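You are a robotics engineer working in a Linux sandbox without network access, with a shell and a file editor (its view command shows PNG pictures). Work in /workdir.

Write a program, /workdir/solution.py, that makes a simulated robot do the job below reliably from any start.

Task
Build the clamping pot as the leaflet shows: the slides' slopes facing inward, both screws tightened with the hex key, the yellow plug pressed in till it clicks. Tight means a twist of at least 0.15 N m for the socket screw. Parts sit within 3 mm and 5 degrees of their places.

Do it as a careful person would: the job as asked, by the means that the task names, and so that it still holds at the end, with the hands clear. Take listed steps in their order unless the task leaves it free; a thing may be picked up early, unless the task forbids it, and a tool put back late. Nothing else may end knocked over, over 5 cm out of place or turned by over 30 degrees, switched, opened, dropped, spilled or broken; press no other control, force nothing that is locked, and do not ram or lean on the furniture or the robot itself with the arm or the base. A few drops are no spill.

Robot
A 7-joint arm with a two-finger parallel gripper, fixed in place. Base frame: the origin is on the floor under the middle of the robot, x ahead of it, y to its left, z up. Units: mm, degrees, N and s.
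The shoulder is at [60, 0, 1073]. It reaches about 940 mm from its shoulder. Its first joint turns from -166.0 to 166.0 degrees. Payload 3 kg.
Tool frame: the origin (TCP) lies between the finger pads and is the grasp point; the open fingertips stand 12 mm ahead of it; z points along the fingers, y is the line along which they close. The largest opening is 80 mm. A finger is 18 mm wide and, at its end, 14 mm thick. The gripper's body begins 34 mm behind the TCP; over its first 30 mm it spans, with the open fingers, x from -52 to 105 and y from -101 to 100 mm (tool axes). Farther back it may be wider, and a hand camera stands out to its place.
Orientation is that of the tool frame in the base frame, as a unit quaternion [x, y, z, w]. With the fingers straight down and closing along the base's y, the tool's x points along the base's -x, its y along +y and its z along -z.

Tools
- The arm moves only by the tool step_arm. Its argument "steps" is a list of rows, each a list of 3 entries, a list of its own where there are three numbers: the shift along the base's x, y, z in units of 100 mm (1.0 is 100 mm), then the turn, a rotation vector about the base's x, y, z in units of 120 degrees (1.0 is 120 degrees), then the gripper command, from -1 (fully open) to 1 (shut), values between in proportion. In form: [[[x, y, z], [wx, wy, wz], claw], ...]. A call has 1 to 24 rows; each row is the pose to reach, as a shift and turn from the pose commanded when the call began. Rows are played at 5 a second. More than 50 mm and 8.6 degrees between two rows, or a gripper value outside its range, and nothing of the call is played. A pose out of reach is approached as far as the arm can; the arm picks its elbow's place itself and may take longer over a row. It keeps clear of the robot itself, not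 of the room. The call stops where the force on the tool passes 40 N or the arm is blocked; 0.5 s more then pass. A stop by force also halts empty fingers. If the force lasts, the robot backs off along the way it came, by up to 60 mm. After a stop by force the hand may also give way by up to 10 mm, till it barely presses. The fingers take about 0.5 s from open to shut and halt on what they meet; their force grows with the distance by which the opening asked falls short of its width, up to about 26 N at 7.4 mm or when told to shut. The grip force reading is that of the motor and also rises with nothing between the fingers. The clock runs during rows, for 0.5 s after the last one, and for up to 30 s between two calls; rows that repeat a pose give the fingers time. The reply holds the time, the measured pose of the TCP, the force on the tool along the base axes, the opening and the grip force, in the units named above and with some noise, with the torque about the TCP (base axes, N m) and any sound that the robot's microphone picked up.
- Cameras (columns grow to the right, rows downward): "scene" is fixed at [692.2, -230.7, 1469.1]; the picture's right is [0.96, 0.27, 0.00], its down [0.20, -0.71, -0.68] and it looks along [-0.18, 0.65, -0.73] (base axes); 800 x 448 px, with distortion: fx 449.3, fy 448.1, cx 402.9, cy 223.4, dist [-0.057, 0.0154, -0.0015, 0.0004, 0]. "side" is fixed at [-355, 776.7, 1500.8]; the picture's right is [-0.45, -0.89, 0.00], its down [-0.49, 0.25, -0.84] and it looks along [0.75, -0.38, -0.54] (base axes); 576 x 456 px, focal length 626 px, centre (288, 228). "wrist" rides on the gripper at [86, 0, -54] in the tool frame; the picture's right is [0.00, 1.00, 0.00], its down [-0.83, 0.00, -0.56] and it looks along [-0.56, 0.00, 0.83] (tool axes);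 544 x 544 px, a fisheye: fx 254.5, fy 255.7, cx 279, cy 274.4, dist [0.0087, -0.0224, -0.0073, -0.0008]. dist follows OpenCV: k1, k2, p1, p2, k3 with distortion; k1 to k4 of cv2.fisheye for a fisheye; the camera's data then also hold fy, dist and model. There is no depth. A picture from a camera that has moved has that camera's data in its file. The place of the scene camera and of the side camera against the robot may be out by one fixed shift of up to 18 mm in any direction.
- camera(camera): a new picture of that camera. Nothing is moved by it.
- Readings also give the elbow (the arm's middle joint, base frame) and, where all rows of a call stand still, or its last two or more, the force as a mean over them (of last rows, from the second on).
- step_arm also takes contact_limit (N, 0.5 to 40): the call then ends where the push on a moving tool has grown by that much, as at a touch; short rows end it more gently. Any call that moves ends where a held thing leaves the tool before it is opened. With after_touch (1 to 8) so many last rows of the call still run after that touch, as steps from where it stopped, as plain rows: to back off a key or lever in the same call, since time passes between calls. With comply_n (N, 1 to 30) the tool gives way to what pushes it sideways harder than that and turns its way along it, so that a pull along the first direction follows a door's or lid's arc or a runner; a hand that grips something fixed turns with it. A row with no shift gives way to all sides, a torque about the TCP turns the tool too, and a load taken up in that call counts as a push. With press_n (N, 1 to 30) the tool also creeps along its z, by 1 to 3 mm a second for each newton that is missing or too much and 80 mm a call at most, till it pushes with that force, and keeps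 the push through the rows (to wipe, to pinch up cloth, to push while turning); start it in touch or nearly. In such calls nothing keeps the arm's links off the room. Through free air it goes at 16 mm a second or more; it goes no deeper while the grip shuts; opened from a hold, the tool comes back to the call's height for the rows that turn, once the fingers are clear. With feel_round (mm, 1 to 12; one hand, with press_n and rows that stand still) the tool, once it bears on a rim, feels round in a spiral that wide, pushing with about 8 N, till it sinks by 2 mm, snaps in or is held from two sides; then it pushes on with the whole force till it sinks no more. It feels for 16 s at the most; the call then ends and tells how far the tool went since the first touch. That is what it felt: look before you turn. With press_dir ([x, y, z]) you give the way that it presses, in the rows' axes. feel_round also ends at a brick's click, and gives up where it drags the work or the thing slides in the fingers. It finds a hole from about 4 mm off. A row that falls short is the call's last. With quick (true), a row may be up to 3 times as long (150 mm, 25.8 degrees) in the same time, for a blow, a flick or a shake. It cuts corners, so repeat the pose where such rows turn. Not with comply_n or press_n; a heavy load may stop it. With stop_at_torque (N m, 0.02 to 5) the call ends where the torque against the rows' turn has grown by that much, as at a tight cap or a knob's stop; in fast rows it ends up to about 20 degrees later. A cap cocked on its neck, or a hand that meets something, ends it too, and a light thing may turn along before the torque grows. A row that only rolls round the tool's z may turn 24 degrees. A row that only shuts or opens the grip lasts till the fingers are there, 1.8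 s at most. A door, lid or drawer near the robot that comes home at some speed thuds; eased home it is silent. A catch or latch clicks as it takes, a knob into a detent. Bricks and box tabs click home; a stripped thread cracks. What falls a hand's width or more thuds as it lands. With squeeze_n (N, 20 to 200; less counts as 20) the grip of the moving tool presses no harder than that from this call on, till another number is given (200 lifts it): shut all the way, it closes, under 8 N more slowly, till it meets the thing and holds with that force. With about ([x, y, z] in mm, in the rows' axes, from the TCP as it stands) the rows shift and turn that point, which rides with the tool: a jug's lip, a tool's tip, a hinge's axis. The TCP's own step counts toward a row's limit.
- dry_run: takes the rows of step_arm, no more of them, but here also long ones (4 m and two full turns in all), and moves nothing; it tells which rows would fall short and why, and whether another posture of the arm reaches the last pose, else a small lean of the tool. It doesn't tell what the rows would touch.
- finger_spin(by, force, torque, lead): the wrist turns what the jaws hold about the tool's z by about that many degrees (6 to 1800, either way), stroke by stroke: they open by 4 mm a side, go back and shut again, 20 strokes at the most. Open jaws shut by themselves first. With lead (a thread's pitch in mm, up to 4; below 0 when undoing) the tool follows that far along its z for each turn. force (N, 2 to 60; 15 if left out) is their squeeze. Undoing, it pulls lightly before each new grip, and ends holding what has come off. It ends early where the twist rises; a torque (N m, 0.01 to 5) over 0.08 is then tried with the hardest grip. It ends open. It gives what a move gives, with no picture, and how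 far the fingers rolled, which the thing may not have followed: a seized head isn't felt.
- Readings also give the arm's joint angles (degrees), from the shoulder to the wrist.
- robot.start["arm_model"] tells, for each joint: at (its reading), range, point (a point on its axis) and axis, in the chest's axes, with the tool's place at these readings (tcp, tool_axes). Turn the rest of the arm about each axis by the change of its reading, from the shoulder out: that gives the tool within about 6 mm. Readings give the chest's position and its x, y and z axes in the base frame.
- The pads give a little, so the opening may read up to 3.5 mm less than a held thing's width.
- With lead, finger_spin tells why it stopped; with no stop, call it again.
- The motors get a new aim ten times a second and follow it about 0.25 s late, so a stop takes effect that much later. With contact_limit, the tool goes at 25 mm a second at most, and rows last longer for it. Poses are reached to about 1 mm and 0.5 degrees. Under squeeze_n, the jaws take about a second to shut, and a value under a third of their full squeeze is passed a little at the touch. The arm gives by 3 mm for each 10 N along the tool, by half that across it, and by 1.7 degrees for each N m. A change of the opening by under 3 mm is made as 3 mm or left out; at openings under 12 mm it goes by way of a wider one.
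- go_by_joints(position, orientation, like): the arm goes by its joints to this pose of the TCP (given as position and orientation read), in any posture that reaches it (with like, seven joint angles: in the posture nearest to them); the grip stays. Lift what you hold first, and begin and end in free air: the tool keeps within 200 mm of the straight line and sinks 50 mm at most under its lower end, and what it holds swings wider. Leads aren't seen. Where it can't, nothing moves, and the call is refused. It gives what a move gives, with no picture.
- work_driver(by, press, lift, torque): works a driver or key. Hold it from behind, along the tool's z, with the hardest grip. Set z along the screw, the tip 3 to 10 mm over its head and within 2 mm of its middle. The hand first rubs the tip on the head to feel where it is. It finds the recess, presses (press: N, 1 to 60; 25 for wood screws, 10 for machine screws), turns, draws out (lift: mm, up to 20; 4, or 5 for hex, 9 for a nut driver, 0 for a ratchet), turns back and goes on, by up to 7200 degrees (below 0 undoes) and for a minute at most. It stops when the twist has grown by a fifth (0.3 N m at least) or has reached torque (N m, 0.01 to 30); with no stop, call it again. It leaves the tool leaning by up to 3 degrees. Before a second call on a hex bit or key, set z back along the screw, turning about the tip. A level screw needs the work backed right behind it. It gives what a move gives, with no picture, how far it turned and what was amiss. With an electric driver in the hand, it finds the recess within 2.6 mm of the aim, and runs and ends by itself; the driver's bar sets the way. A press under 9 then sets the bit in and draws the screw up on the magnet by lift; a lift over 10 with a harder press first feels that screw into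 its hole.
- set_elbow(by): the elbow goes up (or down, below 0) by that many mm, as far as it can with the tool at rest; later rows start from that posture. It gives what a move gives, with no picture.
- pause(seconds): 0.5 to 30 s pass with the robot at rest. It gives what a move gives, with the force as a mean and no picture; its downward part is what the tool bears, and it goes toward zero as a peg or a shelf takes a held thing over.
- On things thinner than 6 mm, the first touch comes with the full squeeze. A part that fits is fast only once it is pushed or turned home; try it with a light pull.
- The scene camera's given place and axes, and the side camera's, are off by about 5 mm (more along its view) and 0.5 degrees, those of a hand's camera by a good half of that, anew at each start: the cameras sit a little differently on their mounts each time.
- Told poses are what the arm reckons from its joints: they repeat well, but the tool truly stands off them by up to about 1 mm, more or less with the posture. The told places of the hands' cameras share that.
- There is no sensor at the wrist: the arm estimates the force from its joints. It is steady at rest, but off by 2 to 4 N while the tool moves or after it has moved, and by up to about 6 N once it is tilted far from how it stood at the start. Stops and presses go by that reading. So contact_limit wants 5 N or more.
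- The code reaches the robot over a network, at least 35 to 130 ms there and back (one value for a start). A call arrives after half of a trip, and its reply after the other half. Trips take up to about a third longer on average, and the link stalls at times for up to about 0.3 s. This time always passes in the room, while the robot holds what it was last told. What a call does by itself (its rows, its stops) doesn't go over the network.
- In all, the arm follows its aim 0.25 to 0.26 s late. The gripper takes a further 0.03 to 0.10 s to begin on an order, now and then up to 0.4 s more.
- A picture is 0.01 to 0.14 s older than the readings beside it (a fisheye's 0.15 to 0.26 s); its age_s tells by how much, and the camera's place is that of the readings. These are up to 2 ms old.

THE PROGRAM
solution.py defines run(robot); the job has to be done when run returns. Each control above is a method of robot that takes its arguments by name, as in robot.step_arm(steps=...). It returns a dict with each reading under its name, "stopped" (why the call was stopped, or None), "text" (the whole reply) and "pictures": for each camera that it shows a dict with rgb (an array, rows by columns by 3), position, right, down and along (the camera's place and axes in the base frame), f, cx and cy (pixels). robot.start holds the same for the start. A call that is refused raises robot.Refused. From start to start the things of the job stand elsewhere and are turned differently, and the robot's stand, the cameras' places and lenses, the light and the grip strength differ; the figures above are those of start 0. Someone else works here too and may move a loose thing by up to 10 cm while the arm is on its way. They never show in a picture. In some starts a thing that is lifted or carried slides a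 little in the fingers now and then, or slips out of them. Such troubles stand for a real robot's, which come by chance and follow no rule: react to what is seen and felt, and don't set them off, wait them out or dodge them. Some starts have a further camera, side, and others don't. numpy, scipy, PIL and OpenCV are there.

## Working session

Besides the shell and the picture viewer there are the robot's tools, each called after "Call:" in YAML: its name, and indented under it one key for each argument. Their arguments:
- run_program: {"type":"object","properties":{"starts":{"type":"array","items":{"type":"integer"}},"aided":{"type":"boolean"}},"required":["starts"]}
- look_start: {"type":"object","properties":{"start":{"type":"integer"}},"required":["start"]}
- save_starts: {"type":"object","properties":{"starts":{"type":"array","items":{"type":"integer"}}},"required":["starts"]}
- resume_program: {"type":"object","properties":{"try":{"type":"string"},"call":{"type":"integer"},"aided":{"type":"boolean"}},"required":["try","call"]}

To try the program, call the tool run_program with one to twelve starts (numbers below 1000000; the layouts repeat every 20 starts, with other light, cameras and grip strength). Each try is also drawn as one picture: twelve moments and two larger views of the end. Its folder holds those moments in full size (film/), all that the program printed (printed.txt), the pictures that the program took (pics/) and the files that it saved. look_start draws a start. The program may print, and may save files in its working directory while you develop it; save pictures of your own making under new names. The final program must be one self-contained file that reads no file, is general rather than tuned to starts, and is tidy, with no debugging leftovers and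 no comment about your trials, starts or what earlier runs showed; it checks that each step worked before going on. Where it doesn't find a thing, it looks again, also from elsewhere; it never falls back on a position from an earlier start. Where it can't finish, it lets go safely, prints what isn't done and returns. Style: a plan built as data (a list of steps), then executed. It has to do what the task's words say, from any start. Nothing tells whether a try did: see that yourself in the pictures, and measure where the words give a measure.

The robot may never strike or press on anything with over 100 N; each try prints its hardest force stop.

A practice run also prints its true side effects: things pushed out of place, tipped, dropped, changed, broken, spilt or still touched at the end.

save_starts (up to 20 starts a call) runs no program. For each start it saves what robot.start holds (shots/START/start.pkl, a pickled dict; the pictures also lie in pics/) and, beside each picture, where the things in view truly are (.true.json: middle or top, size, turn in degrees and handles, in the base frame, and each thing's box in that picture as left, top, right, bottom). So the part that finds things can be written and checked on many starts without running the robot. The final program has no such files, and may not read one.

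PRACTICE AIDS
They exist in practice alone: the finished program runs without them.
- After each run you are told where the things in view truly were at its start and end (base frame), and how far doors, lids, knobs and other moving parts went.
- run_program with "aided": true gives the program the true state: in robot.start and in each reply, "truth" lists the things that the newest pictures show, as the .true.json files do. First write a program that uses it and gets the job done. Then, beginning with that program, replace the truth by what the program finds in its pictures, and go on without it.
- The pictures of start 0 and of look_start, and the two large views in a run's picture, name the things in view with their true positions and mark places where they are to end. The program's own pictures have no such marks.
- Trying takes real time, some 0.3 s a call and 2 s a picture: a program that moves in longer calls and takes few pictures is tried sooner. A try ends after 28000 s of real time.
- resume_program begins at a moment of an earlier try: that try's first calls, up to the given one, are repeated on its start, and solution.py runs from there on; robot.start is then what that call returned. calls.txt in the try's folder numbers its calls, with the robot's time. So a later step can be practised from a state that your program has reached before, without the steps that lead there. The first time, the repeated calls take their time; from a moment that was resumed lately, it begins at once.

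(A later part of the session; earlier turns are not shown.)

```bash
cd /workdir && ls && wc -l src/*.py && cat devrun.py && cat build.sh
```

```text
__pycache__
build.sh
cache
cam.py
crops.py
dbg.py
dbg2.py
dbg3.py
det.py
dev.py
devrun.py
dims.py
ed.py
evalclose.py
evaldet.py
evalplan.py
exp.py
fit0.py
keyv.py
kits.pkl
lib.py
m2.py
m6.pkl
mont.py
pics
pinmap.py
pins.py
runs
shots
show.py
solution.py
src
start0
state14.pkl
t1.py
truth.py
truths.json
vw.py
  238 src/10_geometry.py
  217 src/20_shapes.py
  240 src/30_vision.py
  120 src/40_arm.py
  264 src/50_find.py
   61 src/60_reach.py
  195 src/65_grasp.py
  173 src/70_bench.py
  282 src/80_job.py
   41 src/90_plan.py
 1831 total
# dev wrapper: logs pictures and key numbers; solution.py = exec of this file
exec(open('/workdir/lib.py').read())
LOG=[]; EV=[]; _run=run; T0=time.time(); J=[None]
def P(*a): print(f'[{J[0].arm.reply["t"]:.0f} #{len(LOG)}]',*a,flush=True)
def r1(x): return np.round(x,1).tolist()
def _look(a):
    r=a.robot.camera(camera='wrist'); p=r['pictures']['wrist']; j=J[0]
    fr=sys._getframe(1); names=[]
    while fr and len(names)<5: names.append(fr.f_code.co_name); fr=fr.f_back
    q={k:v for k,v in p.items() if k!='rgb'}; q['jpg']=cv2.imencode('.png',p['rgb'])[1]
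    LOG.append(dict(pic=q,tool=a.pose,w=a.opening,tag='/'.join(names),load=j.load and (j.load.kind.name,j.load.pose),
        fixtures={k:t.pose for k,t in j.fixtures.items()},loose=[(t.kind.name,t.pose,t.score) for t in j.loose],fitted=[(t.kind.name,t.pose) for t in j.fitted]))
    return View(p,a.pose,a.opening,a.mount)
Arm.look=_look
def wrap_(cls,name,after):
    f=getattr(cls,name)
    def g(self,*a,**k):
        r=f(self,*a,**k); after(self,r,*a); return r
    setattr(cls,name,g)
_init=Bench.__init__
def init(self,robot): _init(self,robot); J[0]=self
Bench.__init__=init
def inH(p): return carry(inverse(J[0].housing),p)
def tl(p): return '%.0f/%.0f'%(np.degrees(np.arcsin(p[2,0])),np.degrees(np.arcsin(p[2,1])))
wrap_(Bench,'survey',lambda j,r:P('survey',list(j.fixtures)[2:],' '.join(f'{t.kind.name[:3]}{t.rest}:{t.score*100:.0f}' for t in j.loose)))
wrap_(Bench,'confirm',lambda j,r,p:P('confirm',p.kind.name,r1(p.middle),r and (r.rest,round(r.score,2),r1(r.middle-p.middle),'lean %.0f'%angle_between(r.pose[:3,2],Z))))
wrap_(Job,'choose',lambda j,r,*a:P('move',tl(r[1].tool),'->',tl(r[1].goal@inverse(r[1].held)),'w',r[1].width,r1(r[1].opening),'cost %.1f'%r[1].cost,'stage' if r[1].settled is not None else '', 'ways',len(r[1].way)))
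wrap_(Job,'take',lambda j,r,p,m:P('took w',j.width,r1(j.load.pose[:3,3]-m.held[:3,3])))
_settle=settle
def settle(kind,pose,views,things,spread=FLAT,axes=None):
    r=_settle(kind,pose,views,things,spread,axes); fr=sys._getframe(1); n=fr.f_code.co_name
    if n=='<genexpr>': n=fr.f_back.f_back.f_code.co_name+'*'
    if n in('take','see_load','inspect') or n in('see_load*',) and not SEEN.get(len(LOG)):
        if n=='see_load*': SEEN[len(LOG)]=1
        c=change_between(pose,r.pose); c[:3]=r.middle-carry(pose,kind.middle); R=axes if axes is not None else J[0].arm.pose[:3,:3] if n=='take' else J[0].housing[:3,:3]
        P('  ',n,kind.name,'%.2f'%r.score,r1(c[:3]@R),np.round(c[3:]@R).tolist())
    return r
SEEN={}
_fit=fit
def fit(shape,pose,views,*a,**k):
    r=_fit(shape,pose,views,*a,**k); n=sys._getframe(1).f_code.co_name
    if n in('see_pot','key_over'): P('  ',n,'%.2f'%r[1],r1(change_between(pose,r[0])))
    return r
_read=Arm.read
def read(a,reply):
    _read(a,reply)
    if J[0] and (a.stopped or re.search('heard|out of reach|turned',a.text)):
        j=J[0]; P('  STOP',(a.stopped or '')[:75],'|',' '.join(l[:90] for l in a.text.split('\n') if re.search('heard|out of reach|turned|first touch',l)),'F',r1(a.force),'w',a.opening,'at',r1(inH((a.pose@j.load.pose if j.load else a.pose)[:3,3])) if j.fixtures else '')
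Arm.read=read
_let=Job.let_go
def let_go(j):
    p=j.arm.pose@j.load.pose; P('let go at',r1(inH(p[:3,3])),'F',r1(j.arm.force)); return _let(j)
Job.let_go=let_go
def run(robot):
    try: _run(robot)
    finally:
        P('END cpu %.0f wall %.0f'%(time.process_time(),time.time()-T0))
        pickle.dump(dict(views=LOG,mount=J[0].arm.mount),open('log.pkl','wb'))
#!/bin/sh
cat /workdir/src/*.py > /workdir/solution.py
```

```bash
cd /workdir && cat src/10_geometry.py src/20_shapes.py
```

```text
"""Builds the clamping pot: finds the kit, fits its parts in the leaflet's order and checks each one.

Lengths are in mm and angles in degrees. A pose is a 4 x 4 matrix in the robot's base frame.
"""
import functools
import itertools
from dataclasses import dataclass, replace

import cv2
import numpy as np
from scipy import ndimage
from scipy.spatial import ConvexHull
from scipy.spatial.transform import Rotation

# ---------------------------------------------------------------- geometry

X, Y, Z = np.eye(3)


def unit(v):
    return v / (np.linalg.norm(v, axis=-1, keepdims=True) + 1e-12)


def wrap(angle, period=360.0):
    return (angle + period / 2) % period - period / 2


def heading(v):
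    return np.degrees(np.arctan2(v[1], v[0]))


def level(angle):
    """The level unit vector with this heading."""
    return np.array([np.cos(np.radians(angle)), np.sin(np.radians(angle)), 0.0])


def angle_between(a, b):
    return np.degrees(np.arccos(np.clip(unit(a) @ unit(b), -1, 1)))


def turn(vector):
    """The rotation matrix of a rotation vector."""
    return cv2.Rodrigues(np.radians(np.asarray(vector, float)))[0]


def turn_of(matrix):
    return Rotation.from_matrix(matrix[:3, :3]).as_rotvec(degrees=True)


def swing(a, b):
    """The shortest rotation that takes direction a to direction b."""
    axis = np.cross(a, b)
    if np.linalg.norm(axis) < 1e-9:
        axis = np.cross(a, X if abs(unit(a)[0]) < 0.9 else Y)
    return turn(unit(axis) * angle_between(a, b))


def pose_of(position=(0, 0, 0), rotation=None):
    pose = np.eye(4)
    pose[:3, 3] = position
    if rotation is not None:
        pose[:3, :3] = rotation
    return pose


def upright(position, yaw=0.0):
    return pose_of(position, turn(Z * yaw))


def inverse(pose):
    return pose_of(-pose[:3, :3].T @ pose[:3, 3], pose[:3, :3].T)


def carry(pose, points):
    return np.asarray(points, float) @ pose[:3, :3].T + pose[:3, 3]


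def shifted(pose, shift):
    return pose_of(pose[:3, 3] + shift, pose[:3, :3])


def nudged(pose, change):
    """The pose after a shift (change[:3]) and a turn about its own origin (change[3:])."""
    return pose_of(pose[:3, 3] + change[:3], turn(change[3:]) @ pose[:3, :3])


def change_between(start, end):
    return np.r_[end[:3, 3] - start[:3, 3], turn_of(end[:3, :3] @ start[:3, :3].T)]


def ring(radius, count, centre=(0, 0, 0)):
    angles = (np.arange(count) + 0.5) * 2 * np.pi / count
    return np.c_[np.cos(angles), np.sin(angles), 0 * angles] * radius + centre


def box(xs, ys, zs):
    return np.array(list(itertools.product(xs, ys, zs)), float)


def drum(radius, low, high, chamfer=0.0):
    rims = {(radius - chamfer, low), (radius, low + chamfer), (radius, high - chamfer), (radius - chamfer, high)}
    return np.vstack([ring(r, 16 if radius < 10 else 32, Z * z) for r, z in sorted(rims)])


def along(a, b, step):
    count = max(1, int(round(np.linalg.norm(b - a) / step)))
    return a + (b - a) * ((np.arange(count) + 0.5) / count)[:, None]


class Solid:
    """A convex body."""

    def __init__(self, corners):
        hull = ConvexHull(corners)
        self.corners = hull.points[hull.vertices]
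        self.triangles = hull.points[hull.simplices]
        self.planes, face = np.unique(hull.equations.round(5), axis=0, return_inverse=True)
        self.middle = (self.corners.min(0) + self.corners.max(0)) / 2
        self.radius = np.linalg.norm(self.corners - self.middle, axis=1).max()
        self.ridges = [(*hull.points[np.delete(hull.simplices[i], k)], (face.flat[i], face.flat[j]))
                       for (i, k), j in np.ndenumerate(hull.neighbors)
                       if i < j and hull.equations[i, :3] @ hull.equations[j, :3] < 0.9999]

    def gaps(self, points):
        """How far each point lies outside each face."""
        return points @ self.planes[:, :3].T + self.planes[:, 3]

    def hides(self, points, eye, margin):
        """Whether the body, grown by margin, stands between each point and the eye."""
        hidden = np.zeros(len(points), bool)
        beside = np.linalg.norm(self.middle - eye) ** 2 - (unit(points - eye) @ (self.middle - eye)) ** 2
        near = beside < (self.radius + 2 * abs(margin)) ** 2
        if near.any():
            start = self.gaps(points[near]) - margin
            rate = self.gaps(eye) - margin - start + 1e-12
            crossing = -start / rate
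            enters = np.where(rate < 0, crossing, 0).max(1, initial=0)
            hidden[near] = enters < np.where(rate > 0, crossing, 1).min(1, initial=1)
        return hidden

    def tops(self, pose, points):
        """The height of the body's top over each of the points, which lie at height 0; 0 where it is not there."""
        gaps, rate = self.gaps(carry(inverse(pose), points)), self.planes[:, :3] @ pose[2, :3] + 1e-9
        top = (-gaps[..., rate > 0] / rate[rate > 0]).min(-1)
        return top * (top >= (-gaps[..., rate < 0] / rate[rate < 0]).max(-1))

    def skin(self, step):
        """Points all over the surface, no more than about step apart."""
        points = []
        for a, b, c in self.triangles:
            count = int(max(np.linalg.norm(side) for side in (a - b, b - c, c - a)) / step * 1.5) + 1
            u, v = np.array([(i, j) for i in range(count + 1) for j in range(count + 1 - i)]).T[:, :, None] / count
            points.append(a + u * (b - a) + v * (c - a))
        points = np.vstack([self.corners, *points])
        first = np.unique((points / step).round(), axis=0, return_index=True)[1]
        return np.vstack([self.corners, points[first]])


class Shape:
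    """A rigid thing in its own axes: convex bodies, and the edges that a camera can see on it."""

    def __init__(self, step=2.0):
        self.step = step
        self.solids, self.outlines = [], []
        self.points, self.tangents = np.zeros((2, 0, 3))

    @property
    def corners(self):
        return np.vstack([solid.corners for solid in self.solids])

    def body(self, corners):
        self.solids.append(Solid(corners))
        return self

    def outlined(self, corners):
        """A body whose outline shows, wherever it is seen from."""
        solid = self.body(corners).solids[-1]
        samples = [(point, unit(b - a), faces) for a, b, faces in solid.ridges for point in along(a, b, self.step)]
        self.outlines.append((solid, *map(np.array, zip(*samples))))
        return self

    def line(self, a, b):
        a, b = np.array(a, float), np.array(b, float)
        points = along(a, b, self.step)
        return self.edge(points, np.tile(unit(b - a), (len(points), 1)))

    def circle(self, radius, centre):
        points = ring(radius, max(16, int(2 * np.pi * radius / self.step)))
        return self.edge(points + centre, unit(np.cross(Z, points)))

    def edge(self, points, tangents):
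        self.points, self.tangents = np.vstack([self.points, points]), np.vstack([self.tangents, tangents])
        return self

    def hides(self, pose, points, eye, margin):
        back = inverse(pose)
        points, eye = carry(back, points), carry(back, eye)
        return np.any([solid.hides(points, eye, margin) for solid in self.solids], axis=0)

    def edges_from(self, eye, outline_only=False):
        """Points and tangents of the edges that show from the eye. An outline runs with the body on its left."""
        points, tangents = ([], []) if outline_only else ([self.points], [self.tangents])
        for solid, spots, ways, faces in self.outlines:
            facing = solid.gaps(eye)[faces] > 0
            spots, ways = (array[facing[:, 0] != facing[:, 1]] for array in (spots, ways))
            points.append(spots)
            tangents.append(ways * np.sign((np.cross(spots - eye, ways) * (spots - solid.middle)).sum(1))[:, None])
        points, tangents = np.vstack(points), np.vstack(tangents)
        shown = ~self.hides(np.eye(4), points, eye, -0.12)
        if outline_only:
            shown &= ~self.hides(np.eye(4), points + 60 * unit(points - eye), eye, -0.4)
        return points[shown], tangents[shown]


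class Room:
    """Things that the hand has to keep clear of."""

    def __init__(self, things):
        self.bodies = [(carry(thing.pose, solid.corners), solid.planes[:, :3] @ thing.pose[:3, :3].T, thing.pose[:3, :3].T)
                       for thing in things for solid in thing.shape.solids]
        self.low, self.high = (np.array([end(body[0], 0) for body in self.bodies]) for end in (np.min, np.max))

    def clearance(self, shape, pose, sweep, enough):
        """The least gap, up to enough, between the things and a shape that is shifted from its pose by sweep."""
        for solid in shape.solids:
            corners = carry(pose, solid.corners)
            corners = np.vstack([corners, corners + sweep])
            apart = np.maximum(self.low - corners.max(0), corners.min(0) - self.high).max(1)
            for index in np.flatnonzero(apart < enough):
                others, normals, axes = self.bodies[index]
                edges = np.vstack([axes, pose[:3, :3].T, sweep])
                across = unit(np.cross(edges[:, None], edges[3:]).reshape(-1, 3))
                ways = np.vstack([normals, solid.planes[:, :3] @ pose[:3, :3].T, across]).T
                ours, theirs = corners @ ways, others @ ways
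                enough = min(enough, np.maximum(ours.min(0) - theirs.max(0), theirs.min(0) - ours.max(0)).max())
                if enough <= 0:
                    return 0.0
        return enough


# ---------------------------------------------------------------- the things and their sizes

BENCH_GUESS = 740.0          # the height at which the first look for the kit is aimed
HOUSING_HEIGHT, TRAY_HEIGHT, MAT_HEIGHT = 44.5, 24.0, 12.0
HOLE = 32.5                  # the dowel and screw holes lie at (+-HOLE, +-HOLE)
DOWEL_HOLES = [(HOLE, HOLE), (-HOLE, -HOLE)]
SCREW_HOLES = [(HOLE, -HOLE), (-HOLE, HOLE)]
COVER_DISC, COVER_HEIGHT = 17.5, 31.5
TRAY_HOLES = [(-52, -69), (-12, -69), (-52, -112.5), (-12, -112.5)]
PLUG_POCKET, KEY_HOLDER = (48, -112), (48, -58)
OWN_SPACE = 205.0            # farther than this beyond the middle of the mat, the bench belongs to another job
LEAFLET_UP = turn(X * -30) @ Z
LEAFLET_PICTURES = [(-94.6, 34.5, 52), (105.7, 26, 52)]      # the middles of the two blue covers in its lowest row


def housing_shape():
    """Its origin is the middle of its top face."""
    shape = Shape(2.5).body(drum(65, -HOUSING_HEIGHT, 0)).circle(65, (0, 0, 0))
    shape.body(box((-85, 85), (-75, 75), (-HOUSING_HEIGHT, 12 - HOUSING_HEIGHT)))
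    for quarter in range(4):
        arm = turn(Z * 90 * quarter)
        for a, b in (((17, 8.2), (58, 8.2)), ((17, -8.2), (58, -8.2)), ((59.45, -7), (59.45, 7))):
            shape.line(arm @ (*a, 0), arm @ (*b, 0))
    for hole in DOWEL_HOLES:
        shape.circle(7.5, (*hole, 0))
    return shape


def slab_shape(width, length, height):
    """Its origin is the middle of its top face."""
    shape = Shape(6).body(box((-width / 2, width / 2), (-length / 2, length / 2), (-height, 0)))
    for side in (-0.5, 0.5):
        shape.line((side * width, 7 - length / 2, 0), (side * width, length / 2 - 7, 0))
        shape.line((7 - width / 2, side * length, 0), (width / 2 - 7, side * length, 0))
    return shape


def tray_shape():
    shape = slab_shape(160, 280, TRAY_HEIGHT).body(drum(8, 0, 24) + (*KEY_HOLDER, 0))
    for hole in TRAY_HOLES:
        shape.circle(4.5, (*hole, 0))
    return shape


def leaflet_shape():
    """Its origin is the middle of its foot, and it leans back toward y."""
    face = np.array([X * x + LEAFLET_UP * up for x in (-212, 212) for up in (0, 308)])
    shape = Shape(8).body(np.vstack([face, face[1::2] * (1, 1, 0)]))
    for a, b in ((0, 1), (0, 2), (2, 3)):
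        shape.line(face[a], face[b])
    return shape


def cover_shape():
    """Its origin is the middle of its underside."""
    shape = Shape(2.5).outlined(drum(65, 0, COVER_DISC)).outlined(drum(27, COVER_DISC, COVER_HEIGHT))
    for hole in DOWEL_HOLES:
        shape.circle(7.5, (*hole, COVER_DISC)).circle(4.2, (*hole, COVER_DISC))
    for hole in SCREW_HOLES:
        shape.circle(4.5, (*hole, COVER_DISC))
    return shape.circle(15.25, (0, 0, COVER_HEIGHT)).circle(27, (0, 0, COVER_HEIGHT))


def slide_shape():
    """Its origin is the middle of its box, and its slope looks along -x."""
    profile = ((11, -8), (11, 8), (-1, 8), (-11, -2), (-11, -8))
    shape = Shape(1.5).outlined([(x, y, z) for x, z in profile for y in (-8, 8)])
    for a, b, _ in shape.solids[0].ridges:
        shape.line(a, b)
    return shape


def key_shape():
    """Its origin is its tip, and its handle lies along x."""
    handle = [box((-x, x), (-y, y), (97 - z, 97 + z)) for x, y, z in ((38, 5, 5), (34, 9, 6), (34, 6, 9))]
    return Shape(2.0).outlined(np.vstack(handle)).outlined(drum(6.5, 76, 89))


@functools.lru_cache(maxsize=None)
def hand_shape(opening):
    """The two fingers and the hand's body, in the tool's axes."""
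    shape = Shape()
    for side in (1, -1):
        def at(xs, ys, zs):
            return box(xs, side * (opening / 2 + np.array(ys)), zs)
        shape.body(at((-9, 9), (0, 14), (-6, 12)))
        shape.body(np.vstack([at((-9, 9), (8, 14), (-6,)), at((-10.5, 10.5), (14, 26.5), (-22,)),
                              at((-10.5, 10.5), (3, 26.5), (-34,))]))
    return shape.body(np.vstack([box((-21, 21), (-102, 102), (-100, -34)), box((-30, 30), (-35, 35), (-100,))]))


def bulk_shape():
    """The hand's body, its box, its camera and the flange, in the tool's axes."""
    camera = [(x, y, z) for x, z in ((97, -46), (111, -66), (89, -82), (74, -61)) for y in (-16, 16)]
    shape = Shape().body(box((-21, 21), (-102, 102), (-100, -34))).body(box((-52, -21), (-22, 22), (-100, -49)))
    return shape.body(np.vstack([camera, box((21,), (-16, 16), (-110, -62))])).body(drum(56, -265, -100))


def wrist_shape():
    """What stands out behind the flange, with x toward the shoulder."""
    return Shape().body([(*(r * level(a))[:2], z) for r, z in ((110, -155), (150, -210), (110, -265)) for a in range(-90, 91, 30)])


BULK, WRIST = bulk_shape(), wrist_shape()
HOUSING, TRAY, MAT = housing_shape(), tray_shape(), slab_shape(130, 205, MAT_HEIGHT)
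LEAFLET, COVER, SLIDE, KEY = leaflet_shape(), cover_shape(), slide_shape(), key_shape()
BUSH = Shape(1.5).outlined(drum(14.7, 0, 30, 1.0)).circle(10.2, (0, 0, 30))
SPRING = Shape(1.5).outlined(drum(8, -10.2, 10.2, 1.0))
PIN = Shape(1.0).outlined(drum(4, 0, 30, 1.4))
SCREW = Shape(1.0).outlined(drum(4, 0, 26, 1.0)).outlined(drum(6.5, 25, 33, 0.5))
PLUG = Shape(2.0).outlined(drum(15, 0, 9, 1.0)).outlined(drum(19.3, 8.5, 19, 1.2))
KEY_SHAFT = Shape(1.5).outlined(drum(3.2, 0, 76, 0.5))


def patch(shape, xs, ys, zs):
    """The points of a millimetre grid between these bounds that lie in the shape."""
    points = box(*(np.linspace(min(ends), max(ends), int(np.ptp(ends)) + 1) for ends in (xs, ys, zs)))
    return points[np.any([solid.gaps(points).max(1) < 0 for solid in shape.solids], axis=0)]


def turns(step, flip_at=None):
    """The poses in which a round part looks the same; with flip_at, also upside down about that height."""
    flips = [np.eye(4)] + ([] if flip_at is None else [pose_of(2 * flip_at * Z, turn(180 * Y))])
    return [upright((0, 0, 0), yaw) @ flip for yaw in range(0, 360, step) for flip in flips]


@dataclass
class Pinch:
    """Two opposite sides by which a part can be held, and the points midway between them that the pads can cover."""
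    axis: np.ndarray
    width: float
    patch: np.ndarray


@dataclass(eq=False)
class Kind:
    name: str
    shape: Shape
    colour: str = None
    count: int = 1
    rests: list = ()        # the ways it can lie, the handiest first: what points down, and what turn it takes to look the same
    nests: list = ()        # its poses in the tray's holes
    pinches: list = ()
    twins: list = (np.eye(4),)
    tips: list = ()         # how far off a rest it may be let go, and still drop into it
    sill: float = 0.0       # how high above its underside the fingertips have to stay
    crisp: bool = True      # whether it has sharp edges to fit, or only a coloured outline
    greens: list = ()       # points of it that are green

    def __post_init__(self):
        corners = self.shape.corners
        self.middle = (corners.min(0) + corners.max(0)) / 2
        self.radius = np.linalg.norm(corners - self.middle, axis=1).max()
        self.grain = np.degrees(4 / self.radius)        # the least turn that is worth telling apart

    def resting(self, down, place=(0, 0, 0), yaw=0.0):
        """Its pose when it lies with that direction down and its middle over the place."""
        rotation = turn(Z * yaw) @ swing(np.array(down, float), -Z)
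        lowest = (self.shape.corners @ rotation[2]).min()
        return pose_of(place - (rotation @ self.middle) * (1, 1, 0) - Z * lowest, rotation)


@dataclass(eq=False)
class Thing:
    kind: Kind
    pose: np.ndarray
    score: float = 1.0      # how well it matched the pictures

    @property
    def shape(self):
        return self.kind.shape

    @property
    def middle(self):
        return carry(self.pose, self.kind.middle)

    @property
    def corners(self):
        return carry(self.pose, self.shape.corners)

    @property
    def rest(self):
        """The number of the rest that it is nearest to."""
        downs = np.array([-(self.pose @ twin)[2, :3] for twin in self.kind.twins])
        return int(np.argmax([(downs @ unit(down)).max() for down, _ in self.kind.rests] or [0]))


STANDING = (-Z, 0)
KINDS = {kind.name: kind for kind in (
    Kind("bench", Shape().body(box((-2000, 2000), (-2000, 2000), (-30, 0)))),
    Kind("other job", Shape().body(box((0, 600), (-400, 400), (0, 90)))),
    Kind("housing", HOUSING), Kind("tray", TRAY, "cream"), Kind("mat", MAT, "dark"), Kind("leaflet", LEAFLET),
    Kind("cover", COVER, "blue", rests=[(-Z, 180)], twins=turns(180),
         pinches=[Pinch(level(yaw), 54, patch(COVER, [0], [0], [18.5, 31])) for yaw in range(0, 180, 30)],
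         greens=np.vstack([ring(6, 12, (*hole, COVER_DISC)) for hole in DOWEL_HOLES])),
    Kind("key", KEY, "orange", nests=[upright((*KEY_HOLDER, -18), yaw) for yaw in range(0, 180, 5)], twins=turns(180),
         crisp=False),
    Kind("plug", PLUG, "yellow", rests=[STANDING], nests=[upright((*PLUG_POCKET, -7))], twins=turns(15), crisp=False,
         pinches=[Pinch(Y, 38, patch(PLUG, [0], [0], [9.5, 18]))]),
    Kind("bush", BUSH, "black", rests=[STANDING, (X, 180)], twins=turns(15, 15),
         pinches=[Pinch(Y, 30, patch(BUSH, [0], [0], [1, 29]))]),
    Kind("slide", SLIDE, "yellow", 4, rests=[(down, 360) for down in (-Z, X, Y, -Y, Z, Z - X)], tips=(-30, -15, 15, 30),
         pinches=[Pinch(Y, 16, patch(SLIDE, [-10.5, 10.5], [0], [-7.5, 7.5])),
                  Pinch(Z, 16, patch(SLIDE, [-0.5, 10.5], [-7.5, 7.5], [0])),
                  Pinch(X, 22, patch(SLIDE, [0], [-7.5, 7.5], [-7.5, -2.5]))]),
    Kind("spring", SPRING, "red", 4, rests=[(X, 180), STANDING], twins=turns(15, 0), crisp=False, sill=5.0,
         pinches=[Pinch(Y, 16, patch(SPRING, [0], [0], [-9, 9])), Pinch(Z, 20.5, patch(SPRING, [-7, 7], [-7, 7], [0]))]),
    Kind("screw", SCREW, "black", 2, rests=[(X - 0.14 * Z, 360), (Z, 0)], twins=turns(15), tips=(-8, 8),
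         nests=[upright((*hole, -18)) for hole in TRAY_HOLES[:2]],
         pinches=[Pinch(Y, 13, patch(SCREW, [0], [0], [25.5, 32.5])), Pinch(Y, 8, patch(SCREW, [0], [0], [5, 24])),
                  Pinch(Z, 33, patch(SCREW, [-2, 2], [-2, 2], [16.5]))]),
    Kind("pin", PIN, None, 2, rests=[STANDING, (X, 180)], twins=turns(15, 15),
         nests=[upright((*hole, -18)) for hole in TRAY_HOLES[2:]],
         pinches=[Pinch(Y, 8, patch(PIN, [0], [0], [1.5, 28.5]))]),
)}
```

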